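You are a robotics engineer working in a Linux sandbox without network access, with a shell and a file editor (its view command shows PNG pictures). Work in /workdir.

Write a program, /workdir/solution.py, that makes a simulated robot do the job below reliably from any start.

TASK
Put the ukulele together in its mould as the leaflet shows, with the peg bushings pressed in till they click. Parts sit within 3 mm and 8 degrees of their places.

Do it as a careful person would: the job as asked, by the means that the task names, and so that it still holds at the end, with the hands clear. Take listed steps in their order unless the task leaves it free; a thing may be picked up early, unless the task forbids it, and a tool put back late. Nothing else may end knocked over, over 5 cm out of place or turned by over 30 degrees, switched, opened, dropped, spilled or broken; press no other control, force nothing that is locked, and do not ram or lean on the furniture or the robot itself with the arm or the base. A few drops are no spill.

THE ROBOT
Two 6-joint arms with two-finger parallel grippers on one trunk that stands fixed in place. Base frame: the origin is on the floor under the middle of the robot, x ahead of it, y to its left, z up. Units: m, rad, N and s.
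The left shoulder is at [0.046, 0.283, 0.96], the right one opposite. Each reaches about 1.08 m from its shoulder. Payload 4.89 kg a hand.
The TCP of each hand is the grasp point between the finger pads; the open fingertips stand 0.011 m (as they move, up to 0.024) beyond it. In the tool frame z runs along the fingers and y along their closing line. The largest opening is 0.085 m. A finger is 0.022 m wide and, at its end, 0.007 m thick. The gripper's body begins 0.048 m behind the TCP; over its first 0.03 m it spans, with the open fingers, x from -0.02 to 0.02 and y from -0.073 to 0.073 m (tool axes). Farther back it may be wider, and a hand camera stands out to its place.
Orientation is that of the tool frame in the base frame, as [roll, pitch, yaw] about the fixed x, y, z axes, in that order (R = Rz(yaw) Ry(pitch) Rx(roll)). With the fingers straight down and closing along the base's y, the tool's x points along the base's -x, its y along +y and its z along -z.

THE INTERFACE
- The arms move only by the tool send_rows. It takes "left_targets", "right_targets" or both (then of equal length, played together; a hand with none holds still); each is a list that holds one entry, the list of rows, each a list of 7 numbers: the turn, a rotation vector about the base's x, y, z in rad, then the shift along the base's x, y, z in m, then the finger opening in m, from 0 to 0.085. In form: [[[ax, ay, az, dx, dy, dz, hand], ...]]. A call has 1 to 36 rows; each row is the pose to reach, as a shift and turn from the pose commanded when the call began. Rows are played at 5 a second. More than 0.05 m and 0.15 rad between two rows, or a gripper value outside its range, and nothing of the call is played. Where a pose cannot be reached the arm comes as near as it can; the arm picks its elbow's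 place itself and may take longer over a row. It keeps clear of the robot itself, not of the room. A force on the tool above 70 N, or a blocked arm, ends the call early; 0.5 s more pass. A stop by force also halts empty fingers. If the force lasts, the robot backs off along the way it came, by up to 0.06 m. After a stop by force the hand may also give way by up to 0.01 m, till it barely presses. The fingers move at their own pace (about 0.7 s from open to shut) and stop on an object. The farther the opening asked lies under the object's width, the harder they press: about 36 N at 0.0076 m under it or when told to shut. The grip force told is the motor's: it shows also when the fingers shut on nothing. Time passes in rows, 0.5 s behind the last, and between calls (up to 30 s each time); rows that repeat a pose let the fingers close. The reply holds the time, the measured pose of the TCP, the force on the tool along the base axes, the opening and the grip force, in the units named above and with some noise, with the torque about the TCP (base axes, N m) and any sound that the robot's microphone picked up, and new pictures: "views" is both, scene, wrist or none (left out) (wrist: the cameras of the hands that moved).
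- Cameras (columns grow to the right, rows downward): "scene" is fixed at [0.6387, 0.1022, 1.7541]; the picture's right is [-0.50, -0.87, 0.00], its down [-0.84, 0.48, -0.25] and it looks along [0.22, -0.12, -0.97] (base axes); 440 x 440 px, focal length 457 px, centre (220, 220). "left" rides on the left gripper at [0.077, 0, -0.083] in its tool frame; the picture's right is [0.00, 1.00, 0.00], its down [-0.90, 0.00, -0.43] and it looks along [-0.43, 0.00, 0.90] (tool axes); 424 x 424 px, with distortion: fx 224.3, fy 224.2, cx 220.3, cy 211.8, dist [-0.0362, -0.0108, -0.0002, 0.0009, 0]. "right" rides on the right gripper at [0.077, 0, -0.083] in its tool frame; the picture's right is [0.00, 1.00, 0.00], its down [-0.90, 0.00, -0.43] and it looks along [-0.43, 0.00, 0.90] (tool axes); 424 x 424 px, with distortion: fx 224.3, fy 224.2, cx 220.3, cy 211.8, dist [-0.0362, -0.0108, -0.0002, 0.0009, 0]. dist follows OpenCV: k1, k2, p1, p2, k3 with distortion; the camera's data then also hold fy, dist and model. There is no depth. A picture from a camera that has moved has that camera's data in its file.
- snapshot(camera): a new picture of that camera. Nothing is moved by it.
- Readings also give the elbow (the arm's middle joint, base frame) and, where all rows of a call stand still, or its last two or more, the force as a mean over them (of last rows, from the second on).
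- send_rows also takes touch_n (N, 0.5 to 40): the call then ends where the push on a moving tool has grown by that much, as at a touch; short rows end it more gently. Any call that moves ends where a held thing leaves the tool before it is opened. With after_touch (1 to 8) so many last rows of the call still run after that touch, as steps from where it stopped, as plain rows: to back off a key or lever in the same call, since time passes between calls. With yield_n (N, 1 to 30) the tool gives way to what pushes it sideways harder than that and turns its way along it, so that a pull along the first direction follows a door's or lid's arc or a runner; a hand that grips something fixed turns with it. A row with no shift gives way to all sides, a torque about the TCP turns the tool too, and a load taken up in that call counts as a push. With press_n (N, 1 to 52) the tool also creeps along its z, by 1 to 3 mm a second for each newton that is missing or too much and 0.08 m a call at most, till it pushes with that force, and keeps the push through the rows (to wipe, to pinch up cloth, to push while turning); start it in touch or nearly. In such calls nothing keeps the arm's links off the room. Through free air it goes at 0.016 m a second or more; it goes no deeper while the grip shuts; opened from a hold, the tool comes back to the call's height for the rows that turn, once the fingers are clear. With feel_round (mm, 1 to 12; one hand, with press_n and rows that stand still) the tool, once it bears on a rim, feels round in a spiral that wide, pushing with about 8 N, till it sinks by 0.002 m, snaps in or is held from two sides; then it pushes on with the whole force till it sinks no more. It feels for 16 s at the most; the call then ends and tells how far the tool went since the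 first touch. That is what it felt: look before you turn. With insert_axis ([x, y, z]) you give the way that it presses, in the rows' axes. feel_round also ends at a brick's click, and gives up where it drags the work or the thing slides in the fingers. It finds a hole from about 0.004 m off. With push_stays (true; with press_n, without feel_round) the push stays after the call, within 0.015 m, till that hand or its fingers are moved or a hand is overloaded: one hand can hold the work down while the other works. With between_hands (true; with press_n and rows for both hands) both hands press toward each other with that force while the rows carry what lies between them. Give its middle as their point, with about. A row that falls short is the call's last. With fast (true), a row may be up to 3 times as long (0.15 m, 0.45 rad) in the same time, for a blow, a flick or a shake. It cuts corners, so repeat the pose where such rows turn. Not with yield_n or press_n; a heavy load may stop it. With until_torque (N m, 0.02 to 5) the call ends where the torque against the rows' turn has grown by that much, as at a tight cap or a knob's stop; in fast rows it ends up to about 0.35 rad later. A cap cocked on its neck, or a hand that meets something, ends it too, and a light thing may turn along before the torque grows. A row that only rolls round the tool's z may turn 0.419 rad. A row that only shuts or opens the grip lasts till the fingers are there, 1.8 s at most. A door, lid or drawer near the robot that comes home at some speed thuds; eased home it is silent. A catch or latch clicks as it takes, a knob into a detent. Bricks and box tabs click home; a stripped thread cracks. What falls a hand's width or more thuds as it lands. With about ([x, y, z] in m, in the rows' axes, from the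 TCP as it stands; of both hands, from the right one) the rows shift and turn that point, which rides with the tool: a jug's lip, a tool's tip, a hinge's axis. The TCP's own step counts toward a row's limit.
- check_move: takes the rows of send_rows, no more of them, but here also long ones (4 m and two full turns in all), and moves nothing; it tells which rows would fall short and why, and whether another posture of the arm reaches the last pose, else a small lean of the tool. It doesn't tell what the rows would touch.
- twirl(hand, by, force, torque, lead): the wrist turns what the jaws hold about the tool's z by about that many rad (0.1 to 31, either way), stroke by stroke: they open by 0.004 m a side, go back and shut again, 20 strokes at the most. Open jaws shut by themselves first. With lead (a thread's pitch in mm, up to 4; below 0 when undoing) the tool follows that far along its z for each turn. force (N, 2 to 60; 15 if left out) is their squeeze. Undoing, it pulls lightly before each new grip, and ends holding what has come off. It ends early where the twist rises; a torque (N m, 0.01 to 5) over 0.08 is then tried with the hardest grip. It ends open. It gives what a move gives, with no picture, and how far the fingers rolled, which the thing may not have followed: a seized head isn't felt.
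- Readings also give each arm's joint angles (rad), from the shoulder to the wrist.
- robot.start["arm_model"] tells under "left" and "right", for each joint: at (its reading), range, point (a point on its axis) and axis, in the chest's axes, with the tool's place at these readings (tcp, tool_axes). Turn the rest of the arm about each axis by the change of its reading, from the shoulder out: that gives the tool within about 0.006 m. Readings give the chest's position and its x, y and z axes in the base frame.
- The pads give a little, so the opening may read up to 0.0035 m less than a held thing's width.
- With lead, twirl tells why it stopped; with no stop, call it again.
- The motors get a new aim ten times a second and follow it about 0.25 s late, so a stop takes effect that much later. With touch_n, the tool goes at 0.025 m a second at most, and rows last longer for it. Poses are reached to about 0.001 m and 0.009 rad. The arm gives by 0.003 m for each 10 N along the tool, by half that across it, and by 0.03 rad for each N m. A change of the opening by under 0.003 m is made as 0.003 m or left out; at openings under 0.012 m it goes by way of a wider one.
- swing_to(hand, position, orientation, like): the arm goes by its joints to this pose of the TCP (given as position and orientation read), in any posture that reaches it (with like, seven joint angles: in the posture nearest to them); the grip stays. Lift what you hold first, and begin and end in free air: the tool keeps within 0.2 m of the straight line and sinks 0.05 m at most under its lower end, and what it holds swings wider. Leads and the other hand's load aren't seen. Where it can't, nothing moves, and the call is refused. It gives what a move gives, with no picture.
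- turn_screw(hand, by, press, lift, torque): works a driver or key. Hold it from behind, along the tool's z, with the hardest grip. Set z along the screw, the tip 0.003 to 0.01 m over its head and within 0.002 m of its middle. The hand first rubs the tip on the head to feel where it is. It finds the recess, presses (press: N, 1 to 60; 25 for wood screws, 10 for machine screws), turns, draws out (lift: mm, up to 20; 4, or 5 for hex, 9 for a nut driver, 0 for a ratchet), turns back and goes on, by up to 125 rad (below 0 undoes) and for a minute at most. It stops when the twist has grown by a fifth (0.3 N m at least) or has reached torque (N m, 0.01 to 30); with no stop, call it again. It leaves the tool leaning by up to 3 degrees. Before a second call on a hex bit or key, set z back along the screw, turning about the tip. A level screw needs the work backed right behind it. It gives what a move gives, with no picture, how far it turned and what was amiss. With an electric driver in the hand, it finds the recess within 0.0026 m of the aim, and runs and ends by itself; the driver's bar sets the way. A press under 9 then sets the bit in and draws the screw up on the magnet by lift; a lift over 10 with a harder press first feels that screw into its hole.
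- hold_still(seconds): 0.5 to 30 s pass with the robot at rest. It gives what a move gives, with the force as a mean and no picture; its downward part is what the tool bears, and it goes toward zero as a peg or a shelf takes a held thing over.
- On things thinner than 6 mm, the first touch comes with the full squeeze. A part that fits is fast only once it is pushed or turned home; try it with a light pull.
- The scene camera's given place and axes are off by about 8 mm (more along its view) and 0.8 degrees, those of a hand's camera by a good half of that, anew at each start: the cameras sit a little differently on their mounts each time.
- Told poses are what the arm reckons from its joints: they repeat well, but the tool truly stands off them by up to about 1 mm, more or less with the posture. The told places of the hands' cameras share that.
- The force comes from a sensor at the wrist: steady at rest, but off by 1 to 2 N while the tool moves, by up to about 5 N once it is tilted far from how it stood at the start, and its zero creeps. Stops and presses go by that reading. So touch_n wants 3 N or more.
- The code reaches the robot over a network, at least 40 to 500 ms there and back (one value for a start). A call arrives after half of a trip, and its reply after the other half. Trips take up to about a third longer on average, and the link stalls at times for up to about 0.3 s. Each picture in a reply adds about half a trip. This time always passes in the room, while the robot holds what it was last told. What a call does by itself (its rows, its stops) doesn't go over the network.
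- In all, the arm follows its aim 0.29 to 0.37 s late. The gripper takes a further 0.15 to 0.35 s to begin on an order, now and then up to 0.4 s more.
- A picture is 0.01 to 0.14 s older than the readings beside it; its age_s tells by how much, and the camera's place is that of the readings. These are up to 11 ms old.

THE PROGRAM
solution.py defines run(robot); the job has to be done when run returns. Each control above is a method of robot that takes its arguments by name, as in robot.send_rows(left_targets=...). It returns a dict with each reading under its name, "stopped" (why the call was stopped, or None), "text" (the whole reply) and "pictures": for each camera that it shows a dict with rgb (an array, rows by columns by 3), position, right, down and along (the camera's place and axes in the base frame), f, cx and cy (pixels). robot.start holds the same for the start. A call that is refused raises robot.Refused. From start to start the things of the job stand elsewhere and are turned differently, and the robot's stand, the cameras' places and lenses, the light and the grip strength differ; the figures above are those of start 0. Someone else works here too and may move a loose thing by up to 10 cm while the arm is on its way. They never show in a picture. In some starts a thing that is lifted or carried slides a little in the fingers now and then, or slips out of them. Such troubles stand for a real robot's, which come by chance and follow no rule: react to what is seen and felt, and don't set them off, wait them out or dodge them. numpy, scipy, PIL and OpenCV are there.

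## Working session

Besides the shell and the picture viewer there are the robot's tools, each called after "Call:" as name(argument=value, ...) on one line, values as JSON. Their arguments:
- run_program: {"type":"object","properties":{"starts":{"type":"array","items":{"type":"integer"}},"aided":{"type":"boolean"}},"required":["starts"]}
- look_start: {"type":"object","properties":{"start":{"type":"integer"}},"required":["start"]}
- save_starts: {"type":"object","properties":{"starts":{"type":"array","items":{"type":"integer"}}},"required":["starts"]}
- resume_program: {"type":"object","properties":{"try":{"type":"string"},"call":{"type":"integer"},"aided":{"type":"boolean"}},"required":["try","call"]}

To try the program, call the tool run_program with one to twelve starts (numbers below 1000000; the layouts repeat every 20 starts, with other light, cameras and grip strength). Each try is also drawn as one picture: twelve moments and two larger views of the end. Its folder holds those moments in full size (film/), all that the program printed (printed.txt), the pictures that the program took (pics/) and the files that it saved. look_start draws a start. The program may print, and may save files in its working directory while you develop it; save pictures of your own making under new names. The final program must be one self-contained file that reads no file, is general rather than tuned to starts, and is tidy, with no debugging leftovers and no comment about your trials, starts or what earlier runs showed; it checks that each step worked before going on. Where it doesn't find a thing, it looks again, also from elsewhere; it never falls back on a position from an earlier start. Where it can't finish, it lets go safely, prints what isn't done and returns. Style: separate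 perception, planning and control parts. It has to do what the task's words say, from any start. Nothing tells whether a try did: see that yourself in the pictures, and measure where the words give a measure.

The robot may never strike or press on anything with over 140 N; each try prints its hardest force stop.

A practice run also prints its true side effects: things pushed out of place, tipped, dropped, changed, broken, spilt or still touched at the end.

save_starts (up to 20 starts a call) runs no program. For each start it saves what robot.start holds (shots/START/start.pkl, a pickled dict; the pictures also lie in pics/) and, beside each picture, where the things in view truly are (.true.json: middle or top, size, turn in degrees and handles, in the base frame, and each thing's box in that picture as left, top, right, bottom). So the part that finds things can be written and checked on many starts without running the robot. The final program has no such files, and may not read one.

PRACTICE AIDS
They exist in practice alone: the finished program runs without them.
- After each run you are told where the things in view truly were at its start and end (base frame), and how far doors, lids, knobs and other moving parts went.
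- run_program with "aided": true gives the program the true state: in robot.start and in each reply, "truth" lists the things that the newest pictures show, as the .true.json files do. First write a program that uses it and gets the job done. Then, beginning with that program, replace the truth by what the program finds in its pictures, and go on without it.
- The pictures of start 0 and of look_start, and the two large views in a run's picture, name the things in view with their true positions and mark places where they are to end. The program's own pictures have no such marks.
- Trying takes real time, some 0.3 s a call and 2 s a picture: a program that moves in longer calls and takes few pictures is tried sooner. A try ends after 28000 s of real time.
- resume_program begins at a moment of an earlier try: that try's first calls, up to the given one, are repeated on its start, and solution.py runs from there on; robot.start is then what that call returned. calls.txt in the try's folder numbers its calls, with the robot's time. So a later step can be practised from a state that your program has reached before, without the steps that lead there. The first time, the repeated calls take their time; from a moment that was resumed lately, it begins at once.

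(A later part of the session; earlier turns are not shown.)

```bash
cd /workdir/dev; cat src/i_astray.py src/n_relief.py; cat d1.py
```

```text
# How well a part that is found anew has to match: plainly, surely, and at the least.
PLAIN, SURE, LIKELY = 0.88, 0.73, 0.58


def middle_over_origin(kind, pose):
    return pose.shifted(-pose(kind.middle) * (1, 1, 0))


def climb(pictures, kind, pose, earlier):
    """Raises and tilts a pose, in ever smaller steps, toward where the part shows best."""
    middle = pose(kind.middle)
    reach, tilt = 0.012 + kind.radius / 5, min(0.3, 0.014 / kind.radius)
    near = Search(pictures, kind, middle - reach, middle + reach, earlier)
    for scale in (1, 1, 0.5, 0.25):
        pivot = pivot_of(kind, pose)
        twists = np.array(list(product((0,), (0,), *[(0, -1, 1)] * 3, (0,)))) * (0, 0, 0.007, tilt, tilt, 0) * scale
        stances = [middle_over_origin(kind, pivot.nudged(twist) @ pivot.inv @ pose) for twist in twists]
        pose = near.best(stances, yaws=np.array([0, -0.3, 0.3]) * tilt * scale, anyhow=True)[0][1]
    return pose


def likeness(pictures, thing):
    """How well a thing shows, as a mean over the pictures that have it in view."""
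    shape = thing.shape if thing.astray else thing.shape.on_any_ground
    shares = [agreement(picture, shape, thing.pose) for picture in pictures if picture.view_of(thing.middle)]
    return sum(shares) / max(len(shares), 1.5)


def is_borne(kind, pose, ground, slack, sunk=0.0):
    """Whether a part in this pose neither floats over the ground nor sticks in it."""
    points = pose(part_cloud(kind))
    return (ground.clearance(points, 3) < slack
            and np.percentile(points[:, 2] - ground.height(points, -2), 20) > -slack - sunk)


def leanings(kind):
    """The turns in which a part may lie with one end propped up."""
    sizes = np.ptp(kind.corners, axis=0)
    signs = (1,) if kind.turns == 2 and not kind.is_round else (1, -1)
    for R, sign in product(kind.lies, signs):
        along = R[:, sizes.argmax()]
        for rise in np.arange(0.013, min(0.6 * sizes.max(), 0.075), 0.014) if abs(along[2]) < 0.5 else ():
            yield turn(unit(cross(Z, along)) * sign * np.arcsin(rise / sizes.max())) @ R


def sightings(pictures, kind, bench, low, high, count, propped=False):
    """Poses between two corners in which a part may lie or lean, on any side and on any level, best first."""
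    for picture, other in product(pictures, bench.things):
        if other.kind is kind:
            picture.hide(other.pose, kind.pieces)
    ground = bench.relief()
    top = ground.height(np.stack(np.meshgrid(*map(np.arange, low[:2], high[:2], (0.005, 0.005))), -1)).max()
    levels = np.arange(bench.floor, min(top + 0.006, bench.floor + 0.074), 0.0067)
    search = Search(pictures, kind, low, high, bench.album)
    found = []
    for R in leanings(kind) if propped else kind.lies:
        stances = [standing(kind, level, R) for level in levels[::1 + propped]]
        stances = [stance for stance in stances if stance(kind.middle)[2] < top + 0.03]
        found += search.best(stances, 2 * count, anyhow=True) if stances else []
    return [pose for _, pose in sorted(found, key=lambda entry: -entry[0])
            if is_borne(kind, pose, ground, 0.008 + kind.radius / 4)][:count]


def rolled_level(kind, pose):
    """A round part's pose, rolled about its axis so that its x is level, or a peg's y if that is nearer.

    If its axis is upright, its x comes to lie along the base's y.
    """
    if kind.is_round and abs(pose.R[2, 2]) < 0.97:
        return pose @ Pose(R=turn(Z * wrap(bearing(pose.R[2]) - np.pi / 2, np.pi / 2 if kind.turns else 2 * np.pi)))
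    return pose if kind.turns else pose @ Pose(R=turn(Z * bearing(pose.R[1])))


def laid_flat(kind, pose, ground):
    """The pose, squared to the nearest way in which the part can lie and set on the ground."""
    up = max((lie[2] for lie in kind.lies), key=lambda up: up @ pose.R[2])
    R = pose.R @ turn_between(up, pose.R[2])
    pose = Pose(pose(kind.middle) - R @ kind.middle, R)
    points = pose(part_cloud(kind))
    under = points[points[:, 2] < points[:, 2].min() + 2 * MM]
    return pose.shifted(Z * (np.percentile(ground.height(under, -1), 80) - points[:, 2].min()))


def rediscover(pictures, kind, bench, around, seat, reach, propped=False):
    """The likeliest place of a part that has come to lie anyhow near a point, as (score, thing).

    What shows in the album already is taken for the bench's own. Only near its seat may it stick in something.
    """
    ground, low, high = bench.relief(), around - reach, around + reach
    starts = sightings(pictures, kind, bench, low, high, 5, propped)
    guesses = [(0.08, Thing(kind, pose)) for pose in spot(pictures, kind, bench, low, high, 2, bench.album)]
    for start in starts + [seat] * bool(np.all(np.abs(seat(kind.middle) - around) < reach)):
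        views, before = (best_views(group, start(kind.middle)) for group in (pictures, bench.album))

        def fitted(pose, prior):
            pose = refit(kind.look(pose), pose, pivot_of(kind, pose), views, prior, (3, 2, 1.5, 1.5))[0]
            spins = np.arange(0, 180, 8) * DEG if kind is PEG and pose.tilt < 0.2 else [0]
            things = [Thing(kind, rolled_level(kind, pose @ Pose(R=turn(Z * spin))), astray=True) for spin in spins]
            return max(things, key=lambda thing: likeness(views, thing))

        free = fitted(climb(views, kind, start, before), sureness(2, 2, 4, 3))
        guesses += [(0, free), *((0.06, fitted(laid_flat(kind, pose, ground), sureness(3, 0.4, 0.2, 5)))
                                 for pose in (start, free.pose))]
    best, found = 0.0, None
    for bonus, thing in guesses:
        views, before = (best_views(group, thing.middle) for group in (pictures, bench.album))
        score = bonus + likeness(views, thing) - max(0.0, likeness(before, thing) - 0.3)
        sunk = 0.025 if np.linalg.norm(thing.middle - seat(kind.middle)) < 0.018 else kind.pocket * MM * (not thing.astray)
        if score > best and is_borne(kind, thing.pose, ground, 3.5 * MM, sunk):
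            best, found = score, thing
    return best, found


def best_find(*search):
    """As rediscover, but unless the part plainly lies flat it may also lean on something."""
    flat = rediscover(*search)
    return flat if flat[0] > PLAIN else max(flat, rediscover(*search, propped=True), key=lambda entry: entry[0])


def cloud(pieces, pitch):
    """Points all over convex pieces, about a pitch apart."""
    found = []
    for piece in pieces:
        faces = piece[ConvexHull(piece, qhull_options="QJ").simplices]
        count = int(np.ptp(piece, axis=0).max() / pitch) + 2
        shares = np.array([(i, j, count - i - j) for i in range(count + 1) for j in range(count + 1 - i)]) / count
        points = np.r_[piece, (shares @ faces).reshape(-1, 3)]
        found.append(points[np.unique(np.floor(points / pitch), axis=0, return_index=True)[1]])
        found.append(piece)
    return np.concatenate(found)


@lru_cache(maxsize=None)
def hand_cloud(opening_mm):
    """Points on the two fingers, and on the rest of the hand."""
    pieces = hand_pieces(opening_mm * MM)
    return cloud(pieces[:4], 2 * MM), cloud(pieces[4:] + [CAMERA_HOUSING], 8 * MM)


@lru_cache(maxsize=None)
def part_cloud(kind):
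    return cloud(kind.pieces, max(kind.radius / 15, 2 * MM))


def straight(start, end, pace):
    """Poses along a straight line, at most a pace apart."""
    distance, angle = start.apart(end)
    count = int(max(distance / pace, angle / 0.12)) + 1
    return [start.toward(end, k / count) for k in range(1, count + 1)]


def paced(poses, pace):
    """Evenly spread poses along the way through the given ones, at most a pace apart."""
    steps = np.array([a.apart(b) for a, b in zip(poses, poses[1:])]) / (pace, 0.1)
    marks = np.r_[0, np.cumsum(steps.max(1) + 1e-6)]
    places = np.interp(np.linspace(0, marks[-1], int(marks[-1]) + 2)[1:-1], marks, np.arange(len(poses)))
    return [poses[int(place)].toward(poses[int(place) + 1], place % 1) for place in places] + poses[-1:]


def clear_of(relief, pose, points, margin):
    """The pose, raised if need be so that the points are the margin above everything."""
    return pose.shifted(Z * max(0.0, margin - relief.clearance(pose(points), 4)))


def high_route(model, relief, start, end, points):
    """A quick route that rises enough for the points, given in the tool frame, to pass well over everything."""
    def raised(pose, level):
        return model.in_reach(pose.shifted(Z * max(0.0, level - pose(points)[:, 2].min())))

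    for level in relief.heights.min() + np.arange(0.0, 0.26, 0.025):
        first, last = raised(start, level), raised(end, level)
        across = model.route(first, last)
        checked = [first] + across
        checked += [a.toward(b, 0.5) for a, b in zip(checked, across)]
        if all(relief.clearance(pose(points), 10) > 0.018 for pose in checked):
            break
    rise = model.route(start, first) if np.linalg.norm(first.p - start.p) > MM else []
    sink = model.route(last, end) if np.linalg.norm(last.p - end.p) > MM else []
    return rise + rise[-1:] + across + across[-1:] * bool(sink) + sink


def even_path(bench, relief, start, end):
    """The corners of a path that keeps to even ground within easy reach."""
    grid = bench.places(np.arange(-400, 300, 10), np.arange(-300, 160, 10))
    nodes = np.r_[[start, end], grid]
    around = nodes[:, None] + np.array([heading(angle) for angle in np.arange(0, 360, 30) * DEG]) * 0.012
    u, v, _ = bench.mould.inv(nodes).T / MM
    toll = (1 + 5 * np.minimum((relief.height(nodes, 22) - relief.height(around).min(1)) / 0.03, 1.5)
            + 5 * (v > -35) + 20 * ((v < -265) | (u < -390) | (u > 250)))
    a, b = cKDTree(nodes[:, :2]).query_pairs(0.024, output_type="ndarray").T
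    costs = (np.linalg.norm((nodes[a] - nodes[b])[:, :2], axis=1) + 1e-6) * (toll[a] + toll[b])
    graph = coo_matrix((costs, (a, b)), shape=(len(nodes),) * 2)
    onward, path = dijkstra(graph, directed=False, indices=1, return_predecessors=True)[1], [0]
    while path[-1] != 1:
        path.append(onward[path[-1]] if onward[path[-1]] >= 0 else 1)
    return nodes[path]


def low_route(model, relief, start, end, path, points):
    """A slow route for a load: the TCP follows the path, and the points keep just over the relief."""
    first, last = model.posture(start), model.posture(end)
    pitch = turn_vector(turn_between(end.R[2], start.R[2]))
    swing = (last - first) @ (1, 0, 0, 0, 0, -1)
    yaw = swing + wrap(Pose(R=end.R @ turn(-pitch) @ start.R.T).yaw - swing)
    marks = np.r_[0, np.cumsum(np.linalg.norm(np.diff(path[:, :2], axis=0), axis=1) + 1e-6)]
    shares = np.linspace(0, 1, int(max(marks[-1] / 0.004, abs(yaw) / 0.04, np.linalg.norm(pitch) / 0.04)) + 2)
    poses = []
    for share in shares:
        place = [np.interp(share * marks[-1], marks, path[:, axis]) for axis in (0, 1)]
        pose = Pose(np.r_[place, start.toward(end, share).p[2]], turn(Z * yaw * share) @ start.R @ turn(pitch * share))
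        poses.append(model.in_reach(pose) if 0 < share < 1 else pose)
    least = np.array([pose.p[2] + 6 * MM - relief.clearance(pose(points), 8) for pose in poses])
    least[[0, -1]] = np.maximum(least[[0, -1]], (start.p[2], end.p[2]))
    heights = np.max(least - 0.004 * np.abs(np.subtract.outer(*[np.arange(len(poses))] * 2)), axis=1)
    across = [model.in_reach(pose.at_height(height), 0.3) for pose, height in zip(poses, heights)]
    return (straight(start, across[0], 0.007) + paced(across, 0.01)
            + (straight(across[-1], end, 0.007) if heights[-1] > end.p[2] + MM else [end]))
# synthetic fallen parts: plans
exec(open('/workdir/dev/cs.py').read())
import time
rng=np.random.default_rng(int(sys.argv[2]))
def scene(k):
    job=loadjob(sys.argv[1]); b=job.bench
    for step in STEPS[:k]:
        host,thing=b.of_kind(step.host,True)[0],b.of_kind(step.kind,False)[0]
        thing.pose,thing.seated=host.pose@step.seat,True
    step=STEPS[k]; return job,b,step,b.of_kind(step.host,True)[0],b.of_kind(step.kind,False)[0]
for k in map(int,sys.argv[3:]):
    job,b,step,host,thing=scene(k); kind=step.kind; home=thing.middle; seat=host.pose@step.seat; ground=b.relief(without=thing)
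    for trial in range(12):
        while True:
            p=home+(seat(kind.middle)-home)*[0.1,rng.uniform(0,1),.92][trial%3]+rng.normal(0,.022,3)
            R=turn(Z*rng.uniform(0,7))@kind.lies[rng.integers(1 if kind in (PEG,PIN) else 0,len(kind.lies))]
            pose=Pose(p-R@kind.middle,R); pts=pose(part_cloud(kind)); h=ground.height(pts,0)
            if np.ptp(h)<.001: break
        thing.pose=rolled_level(kind,pose.shifted(Z*(h.max()-pts[:,2].min()))); thing.astray=True
        txt='%s'%(pd(thing))
        for hop in range(5):
            t=time.time(); P=Planner(b,job.models,thing,step,host.pose); plan=P.direct(thing.pose)
            if plan: txt+=' | DIRECT %.0fs'%(time.time()-t); break
            plan=P.detour()
            if not plan:
                ps=plan_sweep(b,job.models[job.nearer_side(thing.middle)],thing)
                if not ps: txt+=' | NONE %.0fs'%(time.time()-t); break
                d=ps[-1].p-ps[0].p; txt+=' | sweep %s tipz %.0f %.0fs'%((d*1e3).round(),1e3*(ps[0](hand_cloud(0)[0])[:,2].min()-thing.pose(kind.corners)[:,2].min()),time.time()-t); thing.pose=thing.pose.shifted(d); continue
            txt+=' | %s %s up%s %.0fs'%(plan.side[0],gd(plan.grip,thing.pose),plan.goal.R[2].round(1),time.time()-t); thing.pose=rolled_level(kind,laid_flat(kind,plan.goal,ground))
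        print(k,txt,flush=True)
```

```bash
cd /workdir/runs; for s in 161 173 166 168; do echo == $s; awk '/^STEP 14/,/^STEP 16/' 042_start$s/trace.txt | grep -v "fingers\|settle" | cut -c1-190; done
```

```text
== 161
STEP 14 nut call 568 t 1326.5 cpu 300 MB 408
  plan left nut [ 777.5 -115.4  755.6] yaw0.2 up[ 0. -0.  1.] | A [0 0] w4 lean26 az-90 | A [0 0] w4 lean26 az-1 call 568
   ! stops so far: 1, the hardest at 70 N
   ! stops so far: 1, the hardest at 70 N
   relocate [ 0.51 -0.44  0.06  0.    0.2  -3.24] m1.00 a1.00 n42
   ! stops so far: 1, the hardest at 70 N
   ! stops so far: 1, the hardest at 70 N
   feel 4 asked -10.2 went [ 0.2 -0.1 -9.5] False F [ 1.1  0.7 -0.4] w 0.0144
   ! stops so far: 1, the hardest at 70 N
   ! stops so far: 1, the hardest at 70 N
   ! stops so far: 1, the hardest at 70 N
   measure_held [ 0.8  -0.    0.05 -0.01 -0.13  0.02] m1.00 a1.00 n3
   sight moved [ 0.63 -0.18 -0.01] [-0.22  0.01  0.  ] ('truth', [-1.5, 0.6, -0.2], 1, 0)
   measure_host [0.6  0.68 1.65 0.24 0.14 6.11] m0.65 a0.74 n175
   ! stops so far: 1, the hardest at 70 N
   ! stops so far: 1, the hardest at 70 N
   feel 4 asked -9.0 went [ 0.2 -0.1 -4.6] True F [-1.1  0.4  1.9] w 0.0048
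   ! stops so far: 1, the hardest at 70 N
   push (8.0, 8) went [ 0.1  0.  -0.1] F [-1.7  0.6  7.4] 
   ! the left tool went since the first touch: [0.0003, -0.0009, 0.0] stops so far: 1, the hardest at 70 N
   round (1,) went [ 0.  -0.9  0. ] F [0.4 2.5 9.2] dt 16.8
   ! stops so far: 1, the hardest at 70 N
   push (8.0, 5) went [-0.4 -0.4  0.1] F [0.4 2.4 7.8] 
   ! stops so far: 1, the hardest at 70 N
   push (1, 9) went [-0.4 -0.1  0.2] F [-1.5  1.3  0.9] 
   lower False [-1.45  0.47  3.4 ]
   ! stops so far: 1, the hardest at 70 N
   measure_held [ 0.1  -0.    0.02 -0.01  0.05  0.02] m1.00 a1.00 n3
   sight moved [ 0.76 -0.34 -0.05] [-0.2   0.05 -0.02] ('truth', [-0.6, -0.3, 0.2], 2, 1)
   measure_host [ 0.66  0.29  1.65  0.2  -0.18  6.83] m0.69 a0.79 n177
   ! stops so far: 1, the hardest at 70 N
   ! stops so far: 1, the hardest at 70 N
   ! stops so far: 1, the hardest at 70 N
   ! stops so far: 1, the hardest at 70 N
   ! stops so far: 1, the hardest at 70 N
   ! stops so far: 1, the hardest at 70 N
   ! stops so far: 1, the hardest at 70 N
   ! stops so far: 1, the hardest at 70 N
   ! stops so far: 1, the hardest at 70 N
   feel 4 asked -9.0 went [ 0.  -0.2 -4.2] True F [-0.9  0.7  2. ] w 0.0048
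   ! stops so far: 1, the hardest at 70 N
   push (8.0, 8) went [ 0.1  0.  -0.1] F [-1.3  1.   7.6] 
   ! the left tool went since the first touch: [0.0012, 0.0008, -0.0049] stops so far: 1, the hardest at 70 N stopped in row 2 (left hand): it sank and bears again, or is held from two sides
   round (2,) went [ 1.6  0.8 -5. ] F [-0.4  0.9  2. ] dt 3.8
   ! stops so far: 1, the hardest at 70 N
   push (8.0, 5) went [ 0.   0.  -0.1] F [-1.2  1.5  8.3] 
   ! stops so far: 1, the hardest at 70 N
   push (1, 9) went [0.1 0.  0.1] F [-0.4  0.7  0.7] 
   lower True [ 0.56 -2.15 -1.76]
   ! stops so far: 1, the hardest at 70 N
   ! stops so far: 1, the hardest at 70 N
   measure_host [-0.08  0.61  0.33 -0.31 -0.97  2.85] m0.63 a0.75 n155
   measure_seated [ 0.48  2.16  0.06 -0.07  0.05 -0.64] m1.00 a1.00 n42
STEP 15 saddle call 601 t 1409.0 cpu 302 MB 421
  plan right saddle [ 776.9 -200.1  756.8] yaw0.1 up[ 0. -0.  1.] | A [0 0] w3 lean26 az-90 | A [0 0] w3 lean26 az0 call 601
   ! stops so far: 1, the hardest at 70 N
   ! stops so far: 1, the hardest at 70 N
   ! stops so far: 1, the hardest at 70 N
   relocate [  0.53   0.13  -0.06  -0.    -0.34 -11.18] m1.00 a1.00 n88
   ! stops so far: 1, the hardest at 70 N
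   ! stops so far: 1, the hardest at 70 N
   feel 4 asked -11.2 went [  0.1  -0.1 -11.1] False F [-1.5  0.1 -2.2] w 0.012
   ! stops so far: 1, the hardest at 70 N
   ! stops so far: 1, the hardest at 70 N
   measure_held [-1.14 -0.48  0.   -1.81 -0.1   3.36] m0.60 a0.75 n48
   measure_held [-1.09 -0.49  0.03 -0.84 -2.39  4.28] m0.69 a0.80 n35
   measure_held [-1.14 -0.49  0.01 -1.61 -1.2   3.55] m0.60 a0.75 n48
   measure_held [-1.08 -0.5   0.02 -1.03 -2.31  4.29] m0.69 a0.80 n36
   measure_held [-1.07 -0.5   0.01 -1.31 -2.31  4.27] m0.69 a0.86 n36
   measure_held [-1.16 -0.5   0.01 -1.67 -1.31  3.65] m0.61 a0.76 n49
   measure_held [-1.06 -0.49  0.05 -1.38 -0.46  3.77] m0.69 a0.81 n45
   sight moved [ 0.47  0.3  -0.05] [-0.05  0.15  0.1 ] ('truth', [-2.5, -0.8, -0.2], 4, 0)
   measure_host [-0.19  0.46 -0.21  0.14  0.07  0.67] m0.95 a0.96 n161
   ! stops so far: 1, the hardest at 70 N
   ! stops so far: 1, the hardest at 70 N
   feel 4 asked -9.0 went [ 0.1 -0.1 -1.8] True F [ 0.5 -1.5 -0.8] w 0.0032
   ! stops so far: 1, the hardest at 70 N
   push (8.0, 8) went [ 0.3  0.3 -2.3] F [ 2.3 -1.4  7.6] 
   ! the right tool went since the first touch: [0.0, -0.0003, -0.0007] stops so far: 1, the hardest at 70 N
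   round (1,) went [ 0.  -0.3 -0.6] F [ 1.  -0.6  5.9] dt 16.9
   ! stops so far: 1, the hardest at 70 N
   push (8.0, 5) went [ 0.1 -0.2 -0.1] F [ 0.3 -0.4  8.9] 
   ! stops so far: 1, the hardest at 70 N
   push (1, 9) went [ 0.  -0.1  0.1] F [ 0.7 -1.2  2.1] 
   lower False [-0.33 -0.65  2.86]
   ! stops so far: 1, the hardest at 70 N
   measure_held [-1.45  0.05 -0.   -0.52 -0.33 -0.88] m0.38 a0.63 n53
   measure_held [ 0.31  0.08 -0.06  0.4  19.05 -0.87] m0.75 a0.78 n40
   measure_held [ 0.13  0.06 -0.03 -1.4  -0.06 -1.25] m0.68 a0.82 n34
   measure_held [ 0.48  0.73 -0.11  0.08 -5.05 -4.65] m0.62 a0.76 n42
   measure_held [ 0.37  0.06 -0.07 -0.32 23.43 -0.54] m0.73 a0.80 n41
   measure_held [ 0.14  0.06 -0.03 -1.48 -0.19 -1.2 ] m0.68 a0.85 n34
   measure_held [ 0.5   0.68 -0.11  0.02 -4.15 -4.34] m0.62 a0.87 n42
   sight moved [-3.12 -1.12 -2.17] [-0.11 -2.73 -0.28] ('truth', [-0.4, -0.1, 2.3], 6, 2)
   measure_host [ 0.59  0.34 -0.05  0.12  0.01 -4.72] m0.95 a0.95 n165
   ! stops so far: 1, the hardest at 70 N
   ! stops so far: 1, the hardest at 70 N
   ! stops so far: 1, the hardest at 70 N
   ! stops so far: 1, the hardest at 70 N
   ! stops so far: 1, the hardest at 70 N
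   ! stops so far: 1, the hardest at 70 N
   ! stops so far: 1, the hardest at 70 N
   feel 4 asked -9.0 went [ 0.3 -0.2 -6.1] True F [ 0.3 -1.2  0.1] w 0.0029
   lower True [-0.1   0.05  1.94]
   ! stops so far: 1, the hardest at 70 N
   ! stops so far: 1, the hardest at 70 N
   measure_host [ 0.68 -0.08 -0.25 -0.05  0.06 -2.79] m0.92 a0.94 n76
   measure_seated [ 0.09  0.05  0.05 -0.07  0.01 -6.47] m1.00 a1.00 n88
STEP 16 bridge pin call 628 t 1476.9 cpu 304 MB 432
== 173
STEP 14 nut call 327 t 927.7 cpu 79 MB 348
  plan left nut [ 776.4 -115.3  755.9] yaw0.3 up[-0.  0.  1.] | A [0 0] w4 lean26 az-90 | A [0 0] w4 lean26 az-0 call 327
   relocate [ 0.64 -0.08  0.1   0.01  0.   -9.71] m1.00 a1.00 n42
   feel 4 asked -10.3 went [ 0.1  0.5 -9.6] False F [-0.4 -1.9  0.1] w 0.0133
   measure_held [ 0.17  0.   -0.01 -0.   -0.13  0.01] m0.62 a0.75 n8
   measure_held [ 0.37 -0.    0.02  0.   -1.12 -0.02] m0.88 a0.89 n8
   measure_held [ 0.65 -0.    0.02  0.02 -1.49 -0.09] m0.89 a0.89 n9
   measure_held [ 0.25 -0.    0.02  0.   -0.74 -0.05] m0.50 a0.62 n8
   measure_held [ 0.16  0.   -0.18 -0.01 -1.04  0.02] m0.62 a0.88 n8
   measure_held [ 0.46  0.   -0.11  0.   -0.63 -0.05] m0.67 a0.89 n9
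   measure_held [-0.16  0.   -0.2  -0.   -1.3  -0.01] m0.88 a0.88 n8
   sight moved [-0.5  -0.47 -0.02] [-0.18  0.04  0.01] ('truth', [0.5, 1.3, -0.4], 1, 0)
   measure_host [ 0.93  0.4   0.74  0.16  1.76 -3.24] m0.53 a0.65 n91
   feel 4 asked -9.0 went [-0.1  0.1 -2.8] True F [-0.4 -1.6 -0.2] w 0.0049
   push (8.0, 8) went [ 0.3 -0.2 -0.2] F [-1.9 -1.2  8.6] 
   ! the left tool went since the first touch: [-0.0005, -0.0006, -0.0003]
   round (1,) went [-0.6 -0.7 -0.4] F [-0.8 -1.2  6.4] dt 17.4
   push (8.0, 5) went [-0.2  0.2 -0.1] F [-0.9 -1.1  8.3] 
   push (1, 9) went [-0.1  0.1  0.2] F [-1.7 -0.4  1.5] 
   lower False [-0.36  0.66  3.76]
   measure_held [ 0.55 -0.    0.05  0.02 -0.09 -0.07] m1.00 a1.00 n7
   sight moved [-0.86 -0.52  0.02] [-0.21  0.05 -0.02] ('truth', [0.9, 0.9, 0.1], 2, 0)
   measure_host [ 1.33  0.04  1.04  0.23  1.91 -1.53] m0.54 a0.65 n92
   feel 4 asked -9.0 went [ 0.3 -0.2 -4.3] True F [-0.9 -1.4 -1. ] w 0.0049
   push (8.0, 8) went [ 0.1  0.  -0.1] F [-2.1 -1.2  8. ] 
   ! the left tool went since the first touch: [0.0009, 0.0036, -0.0046]
   round (2,) went [ 0.8  3.8 -4.8] F [-1.8  0.4  6.5] dt 17.6
   push (8.0, 5) went [-0.1 -0.1 -0.1] F [-2.  -0.8  8.5] 
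   push (1, 9) went [0.1 0.  0.2] F [-1.3 -0.5  0.2] 
   lower True [ 3.32 -1.58 -1.18]
   measure_host [-0.32  0.8   0.19  0.04  0.65 -0.34] m0.61 a0.60 n79
   measure_seated [-1.17  0.03  0.18 -0.08 -0.06 -7.59] m1.00 a1.00 n42
STEP 15 saddle call 355 t 1085.2 cpu 137 MB 348
  plan right saddle [ 776.  -199.8  757. ] yaw0.0 up[-0.  0.  1.] | A [0 0] w3 lean26 az-90 | A [0 0] w3 lean26 az1 call 355
   relocate [ 0.52 -1.43  0.    0.    0.   -3.05] m1.00 a1.00 n88
   feel 4 asked -11.2 went [  0.    0.6 -11.5] False F [ 0.  -0.2  2.1] w 0.0122
   measure_held [ 0.17  0.37 -0.01 -0.02  0.18 -2.45] m0.48 a0.88 n46
   sight moved [0.37 0.2  0.36] [-0.05  0.1  -0.11] ('truth', [0.5, 0.6, -1.5], 2, 0)
   measure_host [ 0.02  0.48 -0.3  -0.04  0.12  2.61] m0.93 a0.92 n161
   feel 4 asked -9.0 went [ 0.1  0.3 -0.4] True F [ 0.6 -0.8  2.6] w 0.0027
   push (8.0, 8) went [ 0.2  0.1 -0.1] F [-0.1 -1.   8.2] 
   ! the right tool went since the first touch: [-0.0012, -0.0009, -0.0053]
   round (1,) went [-1.5 -1.  -5.4] F [-0.3 -3.8 10.7] dt 17.4
   push (8.0, 5) went [0.1 0.1 0. ] F [ 1.5 -2.3  8.3] 
   push (1, 9) went [0.3 0.7 1.1] F [ 0.3 -1.8  1. ] 
   lower False [0.21 0.65 2.47]
   measure_held [ 0.17  0.02 -0.    0.22  0.12  0.07] m0.42 a0.69 n43
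   measure_held [ 0.17  0.02 -0.02  0.22  0.83  0.06] m0.42 a0.70 n43
   measure_held [ 0.21 -0.   -0.02  0.23  0.51  0.28] m0.41 a0.69 n44
   measure_held [ 0.05 -0.   -0.03  0.01 -0.46  0.2 ] m0.56 a0.73 n34
   measure_held [ 0.65  0.26  0.14 -0.19 -2.06  1.94] m1.00 a1.00 n6
   measure_held [ 0.09 -0.02 -0.03  0.02 -0.45  0.35] m0.59 a0.79 n34
   measure_held [ 0.56  0.05  0.    0.53  0.6  -0.29] m0.51 a0.76 n43
   sight moved [-6.4   0.51  0.19] [-0.1   3.23  0.16] ('truth', [7.1, 1.0, -0.2], 1, 4)
   measure_host [-0.67  0.68 -0.4   0.22  0.11  0.47] m0.92 a0.94 n164
   feel 4 asked -9.0 went [ 0.3 -0.1 -0.6] True F [-0.1 -1.2  1.4] w 0.0027
   push (8.0, 8) went [ 0.3 -0.2 -0.9] F [-1.6 -1.8  8.9] 
   ! the right tool went since the first touch: [-0.0002, -0.0016, -0.0029]
   round (2,) went [-0.1 -1.4 -2.9] F [-0.7  0.8  9.1] dt 17.5
   push (8.0, 5) went [ 0.1 -0.4  0. ] F [-0.5  1.1  7.9] 
   push (1, 9) went [-0.8 -0.9  0.8] F [ 0.3 -1.2  1.3] 
   lower False [-3.1  -0.36  3.7 ]
   measure_held [-0.31  0.   -0.01  0.    0.19 -0.01] m0.00 a0.00 n6
   measure_held [-0.6  -0.6   0.22  0.22  3.83  4.25] m1.00 a1.00 n34
   measure_held [-0.53 -0.6   0.24  0.22  4.32  4.14] m1.00 a1.00 n34
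   measure_held [-0.39 -0.6   0.1  -0.76 13.71  4.66] m1.00 a1.00 n43
   measure_held [-0.56 -0.6   0.21  0.23  3.64  4.1 ] m1.00 a1.00 n34
   measure_held [-0.5  -0.59  0.23  0.23  4.06  3.92] m1.00 a1.00 n34
   measure_held [-0.37 -0.61  0.13 -0.98 11.96  4.61] m1.00 a1.00 n43
   sight moved [7.04 1.39 0.5 ] [-0.11 -0.14  0.32] ('truth', [0.3, 0.5, 0.9], 5, 0)
   measure_host [ 1.28  1.54 -0.66 -0.21  0.16  3.25] m0.89 a0.88 n161
   feel 4 asked -9.0 went [ 0.1 -0.1 -3.5] True F [-0.3 -1.6  1.9] w 0.0027
   push (8.0, 8) went [ 0.   0.2 -0.7] F [-1.1 -1.6  8.1] 
   ! the right tool went since the first touch: [-0.0021, -0.002, 0.0001] stopped in row 2 (right hand): it sank and bears again, or is held from two sides; the commanded pose is now the mea
   round (3,) went [-1.9 -2.2  0.2] F [ 0.5 -1.6  3.1] dt 6.4
   push (8.0, 5) went [0.1 1.1 0. ] F [ 0.  -1.9  7.8] 
   push (1, 9) went [-0.1 -0.1  1.1] F [ 0.2 -1.4  1.5] 
   lower False [-0.93  1.49  3.4 ]
   measure_held [ 0.34 -0.24 -0.01  0.12 -0.15  1.17] m0.72 a0.92 n32
   sight moved [0.1  0.45 0.3 ] [-0.16  0.1   0.09] ('truth', [0.2, 1.1, 0.1], 2, 0)
   measure_host [ 1.9   0.34 -0.32 -0.02  0.18  6.85] m0.94 a0.95 n161
   feel 4 asked -9.0 went [-0.1  0.  -6.2] True F [ 0.3 -1.4  2.9] w 0.0027
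   lower True [-0.18  0.24  1.81]
   measure_host [ 1.54  0.28 -0.26 -0.15  0.05  2.71] m0.93 a0.94 n72
   measure_seated [-0.33 -0.66  0.14  0.04 -0.03  4.17] m0.98 a0.75 n88
STEP 16 bridge pin call 404 t 1248.2 cpu 155 MB 348
== 166
STEP 14 nut call 477 t 1223.9 cpu 229 MB 375
  plan left nut [ 778.4 -114.6  756.1] yaw0.2 up[0. 0. 1.] | B [0 0] w4 lean14 az-90 | B [0 0] w4 lean14 az-1 call 477
   relocate [-1.03 -0.85  0.02 -0.   -0.   -6.03] m0.95 a0.75 n39
   feel 4 asked -10.3 went [ -0.1   0.2 -10.1] False F [0.  0.2 0. ] w 0.0133
   measure_held [ 0.5   0.21  0.04 -0.39  3.79 -2.18] m0.98 a1.00 n48
   sight moved [0.44 0.11 0.34] [ 0.    0.21 -0.04] ('truth', [-0.8, -0.7, -1.1], 2, 0)
   measure_host [ 0.66 -1.77  0.02  0.33  0.38  2.85] m0.62 a0.76 n77
   feel 4 asked -9.0 went [ 0.2 -0.1 -7.5] True F [0.3 0.1 1.1] w 0.0048
   lower True [-0.09 -0.28  0.07]
   measure_host [ 0.73 -1.8  -0.19  0.41  0.06  2.18] m0.66 a0.79 n76
   measure_seated [ 0.01 -1.31 -0.01  0.14 -0.07  9.89] m0.95 a0.75 n39
STEP 15 saddle call 496 t 1267.0 cpu 230 MB 375
  plan right saddle [ 777.8 -199.6  757.2] yaw-0.1 up[0. 0. 1.] | A [0 0] w3 lean26 az-90 | A [0 0] w3 lean26 az-0 call 496
   relocate [-0.14  0.84 -0.    0.02  0.39 -2.01] m1.00 a1.00 n88
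   feel 4 asked -11.3 went [  0.    0.2 -11.7] False F [0.3 0.7 1.2] w 0.0123
   measure_held [ 0.97 -0.33 -0.01  0.18  0.77  2.28] m0.63 a0.74 n38
   measure_held [ 1.03 -0.34 -0.05 -0.15  7.23  2.38] m0.63 a0.74 n38
   measure_held [-0.58 -0.38 -0.11 -1.78  8.68  2.98] m0.65 a0.69 n37
   measure_held [-0.81 -0.27 -0.09 -0.18 15.64  2.11] m0.63 a0.74 n38
   measure_held [ 1.37 -0.38  0.01 -1.8   4.33  3.03] m0.65 a0.69 n37
   measure_held [ 0.64 -0.29 -0.09  0.84 -0.9   1.95] m0.53 a0.65 n38
   measure_held [-0.5  -0.32 -0.09 -1.63  9.13  2.61] m0.63 a0.68 n38
   sight moved [-0.69 -0.6  -0.44] [-0.06 -0.19  0.1 ] ('truth', [-0.4, -0.9, -0.3], 1, 0)
   measure_host [ 0.05  0.22 -0.77 -0.08  0.17 -0.84] m0.93 a1.00 n162
   feel 4 asked -9.0 went [ 0.  0. -2.] True F [0.  0.6 1.2] w 0.0029
   push (8.0, 8) went [ 0.   0.1 -0.1] F [-1.1  0.4  8.7] 
   ! the right tool went since the first touch: [0.0005, 0.0006, -0.0034]
   round (1,) went [ 0.6  0.6 -3.3] F [2.6 0.2 8.1] dt 16.9
   push (8.0, 5) went [0.  0.3 0. ] F [-0.3 -0.8  8.8] 
   push (1, 9) went [-0.1  0.   0.2] F [0.1 0.9 0.6] 
   lower False [ 1.22 -0.58  2.46]
   measure_held [-0.85  0.83  0.01  2.08 -2.15 -5.14] m0.70 a0.81 n43
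   sight moved [ 1.12 -1.7   0.07] [-0.11 -0.01 -0.32] ('truth', [-2.1, -0.0, 0.8], 4, 0)
   measure_host [ 0.23 -0.21 -0.12  0.39  0.07 -6.75] m0.94 a0.95 n161
   feel 4 asked -9.0 went [-0.1  0.  -6.6] True F [0.2 1.4 0.9] w 0.0029
   lower True [-0.2   0.06  1.22]
   measure_host [ 0.55 -0.39 -0.06  0.09 -0.01 -2.85] m0.88 a0.94 n75
   measure_seated [ 0.2  -0.32  0.09 -0.14 -1.37  0.93] m1.00 a1.00 n88
STEP 16 bridge pin call 520 t 1329.5 cpu 232 MB 375
== 168
STEP 14 nut call 435 t 1130.4 cpu 224 MB 368
  plan left nut [ 777.6 -114.5  755.8] yaw0.2 up[-0.  0.  1.] | A [0 0] w4 lean26 az-90 | A [0 0] w4 lean26 az-0 call 435
   relocate [ 0.11 -0.45  0.01  0.01 -0.   -2.82] m1.00 a1.00 n42
   feel 4 asked -10.2 went [ 0.  -0.1 -9.7] False F [-0.7  0.7  0.8] w 0.0139
   measure_held [-0.42 -0.   -0.    0.    0.19  0.  ] m0.57 a0.57 n7
   measure_held [-0.12  0.   -0.33  0.    1.81  0.  ] m0.86 a1.00 n7
   measure_held [-0.19 -0.    0.03  0.    0.6   0.01] m0.86 a1.00 n7
   measure_held [-0.47 -0.    0.11  0.    2.48  0.01] m1.00 a1.00 n7
   measure_held [ 0.04 -0.    0.09 -0.   -0.51  0.01] m1.00 a1.00 n7
   measure_held [-0.39  0.   -0.07  0.    1.02 -0.01] m0.40 a0.60 n5
   measure_held [-0.66  0.   -0.01  0.    2.26 -0.02] m0.60 a0.60 n5
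   sight moved [ 0.37  0.74 -0.69] [-0.03 -3.15  0.03] ('truth', [-0.1, -1.0, -0.1], 1, 3)
   measure_host [ 0.86 -0.42  1.05  0.14  1.88 -1.45] m0.62 a0.73 n93
   feel 4 asked -9.0 went [ 0.5  0.1 -4.4] True F [-0.2  0.   1. ] w 0.0048
   push (8.0, 8) went [-0.3  0.6 -5.1] F [-1.2  0.8  7.5] 
   push (1, 9) went [-0.1  0.   0.5] F [-0.4  0.4  0.9] 
   lower True [ 0.24 -0.28 -1.35]
   measure_host [-0.14  0.45  0.03  0.19  0.51 -0.15] m0.57 a0.63 n82
   measure_seated [-0.34 -0.6   0.02  0.14 -0.02  1.48] m1.00 a1.00 n42
STEP 15 saddle call 458 t 1181.7 cpu 226 MB 368
  plan right saddle [ 777.1 -199.4  757. ] yaw0.0 up[0. 0. 1.] | A [0 0] w3 lean26 az-90 | A [0 0] w3 lean26 az0 call 458
   relocate [-0.48  0.13 -0.11  0.    0.45 -1.13] m1.00 a1.00 n88
   feel 4 asked -11.2 went [ -0.1   0.2 -11.2] False F [ 0.9  0.  -0.2] w 0.012
   measure_held [ 0.58 -0.3  -0.03  1.07  2.66  1.18] m0.91 a0.94 n43
   sight moved [ 0.53 -0.75  0.07] [-0.07 -0.33  0.01] ('truth', [-1.5, -0.5, -0.6], 2, 0)
   measure_host [ 0.21  0.21 -0.51 -0.3   0.07 -1.82] m0.95 a0.98 n160
   feel 4 asked -9.0 went [ 0.1  0.  -1.5] True F [ 0.6 -0.7  0.7] w 0.0029
   push (8.0, 8) went [ 0.   0.1 -0.1] F [-0.6 -0.7  9.1] 
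   ! the right tool went since the first touch: [0.0008, 0.0012, -0.0034]
   round (1,) went [ 0.8  0.9 -3.3] F [-2.9 -1.8  8.3] dt 17.0
   push (8.0, 5) went [0.1 0.2 0. ] F [-0.3 -1.   8.3] 
   push (1, 9) went [ 0.  -0.1  0.1] F [ 0.8 -1.   2. ] 
   lower False [ 1.14 -1.34  2.72]
   measure_held [ 0.35  0.4  -0.   -1.89 -0.83 -2.37] m0.65 a0.89 n40
   sight moved [ 0.39 -1.34  0.05] [ 0.05 -0.03 -0.19] ('truth', [-0.8, -0.9, 0.2], 5, 0)
   measure_host [ 0.33  0.48 -0.17  0.05  0.1   0.71] m0.94 a0.97 n161
   feel 4 asked -9.0 went [-0.1  0.1 -5.2] True F [-0.1 -0.1  0.5] w 0.0029
   push (8.0, 8) went [ 0.5  0.1 -2.5] F [-0.8 -0.9  8. ] 
   push (1, 9) went [0.1 0.  0. ] F [-0.2  0.   0.2] 
   lower True [ 0.27 -0.22 -0.43]
   measure_host [ 0.62  0.43 -0.2   0.05 -0.   -1.98] m0.93 a0.98 n75
   measure_seated [ 0.38  0.14  0.12 -0.08  0.03  0.17] m1.00 a1.00 n88
STEP 16 bridge pin call 490 t 1262.1 cpu 228 MB 368
```

```bash
cd /workdir/dev; cat src/f_picture.py; cat cs.py fs.py
```

```text
# ======================================================================================
# Perception
# ======================================================================================

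EDGE_NOISE = 0.5


def told_pose(data):
    axes = np.transpose([data["right"], data["down"], data["along"]])
    return Pose(data["position"], Rotation.from_matrix(axes).as_matrix())


class Picture:
    """A picture with its lens and the pose of its camera (x right, y down, z ahead)."""

    def __init__(self, data, camera, tool=None, opening=None):
        self.camera, self.tool, self.opening = camera, tool, opening
        self.rgb = np.asarray(data["rgb"], np.float32)
        self.log = np.log(cv2.GaussianBlur(self.rgb, (0, 0), 0.6) + 12)
        self.focal = np.array([data["f"], data.get("fy", data["f"])])
        self.centre = np.array([data["cx"], data["cy"]]) - 0.5
        self.distortion = np.array(data.get("dist", np.zeros(5)), float)
        self.clear = np.ones(self.rgb.shape[:2], np.uint8)

    def pixels(self, points):
        """Where points, given in the camera's frame, show in the picture."""
        depth = np.maximum(points[..., 2], 5 * MM)
        x, y = points[..., 0] / depth, points[..., 1] / depth
        k1, k2, p1, p2, k3 = self.distortion
        r = np.minimum(x * x + y * y, 3.0)
        gain = 1 + r * (k1 + r * (k2 + r * k3))
        bent = np.stack([x * gain + 2 * p1 * x * y + p2 * (r + 2 * x * x),
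                         y * gain + p1 * (r + 2 * y * y) + 2 * p2 * x * y], -1)
        return bent * self.focal + self.centre

    def aim(self, mount):
        """Places the camera of a hand's picture on its mount, and hides the hand."""
        self.camera = self.tool @ mount
        self.clear[:] = 1
        self.hide(self.tool, hand_pieces(self.opening))

    def twin(self, uncovered=False):
        """A copy in which other things can be hidden."""
        other = copy(self)
        other.clear = self.clear | uncovered
        return other

    def project(self, points):
        return self.pixels(self.camera.inv(points))

    def hide(self, pose, pieces, margin=2):
        """Notes that these pieces cover what lies behind them."""
        placed = self.camera.inv @ pose
        for piece in pieces:
            points = placed(piece)
            points = points[points[:, 2] > 0.01]
            if len(points) > 2:
                outline = cv2.convexHull(np.int32(np.rint(self.pixels(points))))
                cv2.fillConvexPoly(self.clear, outline, 0)
                cv2.polylines(self.clear, [outline], True, 0, 2 * margin + 1)

    def sample(self, image, pixels, how=cv2.INTER_LINEAR):
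        grid = np.asarray(pixels, np.float32).reshape(len(pixels), -1, 2)
        values = cv2.remap(image, grid, None, how)
        return values.reshape(pixels.shape[:-1] + image.shape[2:])

    def shows(self, pixels):
        size = np.array(self.clear.shape[::-1])
        inside = np.all((pixels > 4) & (pixels < size - 5), -1)
        return inside & (self.sample(self.clear, pixels, cv2.INTER_NEAREST) > 0)

    def view_of(self, point):
        """How well a point shows: 0 if not at all, more from near and from above."""
        sight = self.camera.p - point
        return float(self.shows(self.project(point[None]))[0] * unit(sight)[2] ** 2 / np.linalg.norm(sight))

    def normals(self, edges, placed):
        """The pixels of the edges of a part (placed in the camera's frame) and their normals."""
        at = self.pixels(placed(edges.point))
        along = self.pixels(placed(edges.point + edges.tangent * 0.2 * MM)) - at
        out = self.pixels(placed(edges.point + edges.outward * 0.2 * MM)) - at
        normal = unit(along[:, ::-1] * (1, -1))
        return at, normal * np.where(np.sum(normal * out, 1) < 0, -1, 1)[:, None]

    def find_edges(self, at, normal, tint, span):
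        """Looks along each normal for a step of the right tint.

        Returns how far out each step lies, in pixels, and a weight that is 0 where none is.
        """
        offsets = np.arange(-span - 1.5, span + 1.6, 0.5)
        line = at[:, None] + offsets[None, :, None] * normal[:, None]
        side = normal[:, None, ::-1] * (0.7, -0.7)
        colour = sum(self.sample(self.rgb, line + k * side, cv2.INTER_CUBIC) for k in (-1, 0, 1)) / 3
        log = np.log(np.maximum(colour, 0) + 12)
        change = log[:, :-4] - log[:, 4:]
        right_way = np.einsum("nkc,nc->nk", change, tint)
        right_way += ~tint.any(1)[:, None] * np.abs(change).mean(2)
        slope = np.linalg.norm(colour[:, :-4] + colour[:, 1:-3] - colour[:, 3:-1] - colour[:, 4:], axis=2)
        offsets = offsets[2:-2]
        peak = (slope[:, 1:-1] >= slope[:, :-2]) & (slope[:, 1:-1] > slope[:, 2:])
        merit = np.sqrt(np.maximum(right_way[:, 1:-1], 0)) * peak
        merit *= np.exp(-0.5 * (offsets[1:-1] / (0.8 * span)) ** 2)
        best = np.argmax(merit, 1) + 1
        rows = np.arange(len(at))
        low, mid, high = (slope[rows, best + k] for k in (-1, 0, 1))
        between = 0.25 * (low - high) / np.minimum(low - 2 * mid + high, -1e-6)
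        weight = np.clip((right_way[rows, best] - 0.04) / 0.12, 0, 1) * peak[rows, best - 1]
        return offsets[best] + np.clip(between, -0.25, 0.25), weight


@dataclass
class Fit:
    """What a fit found: its values, the share of edges matched and how sure the values are."""
    values: np.ndarray
    match: float
    seen: int
    spread: np.ndarray


def fit_edges(views, prior, spans=(5, 3, 2, 1.5, 1.5), start=None):
    """Finds the values that lay model edges on the edges in pictures.

    Each view is (picture, shape, place), where place(values) is the pose of the shape in
    that camera's frame. The values are expected near 0, give or take 'prior'.
    """
    prior = np.asarray(prior, float)
    values = np.zeros(len(prior)) if start is None else np.array(start, float)
    free = np.flatnonzero(prior > 0)
    spread = prior.copy()
    for span in spans:
        slopes, offsets, weights = [np.zeros((0, len(free)))], [np.zeros(0)], [np.zeros(0)]
        for picture, shape, place in views:
            placed = place(values)
            edges = shape(placed.inv.p)
            edges = edges.only(picture.shows(picture.pixels(placed(edges.point))))
            if not len(edges.point):
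                continue
            at, normal = picture.normals(edges, placed)
            offset, weight = picture.find_edges(at, normal, edges.tint, span)
            steps = np.eye(len(prior))[free] * 1e-5
            moved = [picture.pixels(place(values + step)(edges.point)) - at for step in steps]
            slopes.append(np.einsum("pnk,nk->np", np.reshape(moved, (-1, len(at), 2)), normal) / 1e-5)
            offsets.append(offset)
            weights.append(weight)
        slope, offset, weight = map(np.concatenate, (slopes, offsets, weights))
        step = np.zeros(len(free))
        for softness in (1.0, 0.5, 0.3, 0.25, 0.25):
            miss = offset - slope @ step
            trust = weight / (1 + (miss / (softness * span)) ** 2) ** 2 / EDGE_NOISE ** 2
            normal_matrix = slope.T @ (slope * trust[:, None]) + np.diag(prior[free] ** -2)
            step = np.linalg.solve(normal_matrix,
                                   slope.T @ (trust * offset) - values[free] / prior[free] ** 2)
        values[free] += step
        spread[free] = np.sqrt(np.diag(np.linalg.inv(normal_matrix)))
    matched = (np.abs(offset - slope @ step) < 0.8) & (weight > 0.2)
    return Fit(values, float(matched.sum() / max(len(matched), 1)), len(matched), spread)
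exec(open('/workdir/dev/tk.py').read())
_r=open('/workdir/dev/rec.py').read()
exec(_r[_r.index('class Recorder'):_r.index('FITS = []')]); exec(_r[_r.index('def gd('):_r.index('_fit = Job.fit')])
def loadjob(fn):
    n,o=pickle.load(open(fn,'rb')); return unpack(o,None)
STEPS=leaflet()
def thaw(o,log):
    if isinstance(o,tuple) and o and isinstance(o[0],str):
        if o[0]=='#pic':
            r=log[o[1]][2]; d=list(r['pictures'].values())[0]; p=Picture(d,unpack(o[2],None),unpack(o[3],None),o[4]); p.clear=np.unpackbits(o[5])[:424*424].reshape(424,424).copy(); p.truth=r.get('truth',[]); p.call=o[1]; return p
        if o[0]=='#step': return [s for s in STEPS if s.kind.name==o[1] and np.allclose(s.place,o[2],atol=1.5)][0]
    if isinstance(o,list): return [thaw(v,log) for v in o]
    return unpack(o,None)
def cases(pattern,name,steps,first=False):
    for d in sorted(glob.glob(f'/workdir/runs/{pattern}')):
        C=[c for c in pickle.load(open(d+'/cases.pkl','rb')) if c[0]==name and c[1] in steps]
        if first: C=[c for i,c in enumerate(C) if i==0 or C[i-1][1]!=c[1]]
        if C:
            log=pickle.load(open(d+'/log.pkl','rb'))[1]
            for c in C: yield d.split('start')[-1]+':%d'%c[1],thaw(c[2],log),unpack(c[3],None)
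def logpic(job,log,k):
    """snapshot k of a log as a calibrated picture"""
    m,kw,r=log[k]; s=kw['camera']; a=job.arms[s]; d=r['pictures'][s]
    w=[x[2][s+'_gripper_width'] for x in log[:k] if x[0]!='snapshot'][-1]
    p=Picture(d,None,told_pose(d).shifted(a.offset)@a.told_mount.inv,w); p.aim(a.mount); p.truth=r.get('truth',[]); p.call=k; return p
# fs.py run:step:idx,idx ...  -> tiles chosen cells of fitNN.png into v/a.png
import sys
from PIL import Image,ImageDraw
cells=[]
for a in sys.argv[1:]:
    r,k,ix=a.split(':'); n,s=r.split('_'); im=Image.open(f'/workdir/runs/{n}_start{s}/fit{int(k):02d}.png')
    cs=[im.crop((330*(j%5),330*(j//5),330*(j%5+1),330*(j//5+1))) for j in range(im.width//330*(im.height//330))]; cs=[c for c in cs if c.getbbox()]
    for j in ix.split(','):
        c=cs[int(j)]; ImageDraw.Draw(c).text((2,318),f'{r}:{k}:{j}',fill='yellow'); cells.append(c)
M=Image.new('RGB',(330*min(4,len(cells)),330*((len(cells)+3)//4)))
for j,c in enumerate(cells): M.paste(c,(330*(j%4),330*(j//4)))
M.save('/workdir/v/a.png')
```

```bash
cd /workdir/dev; python fs.py 042_166:14:1,2 042_168:14:1,8 042_166:15:1,8 042_173:15:1,3
```

```text
(no output)
```

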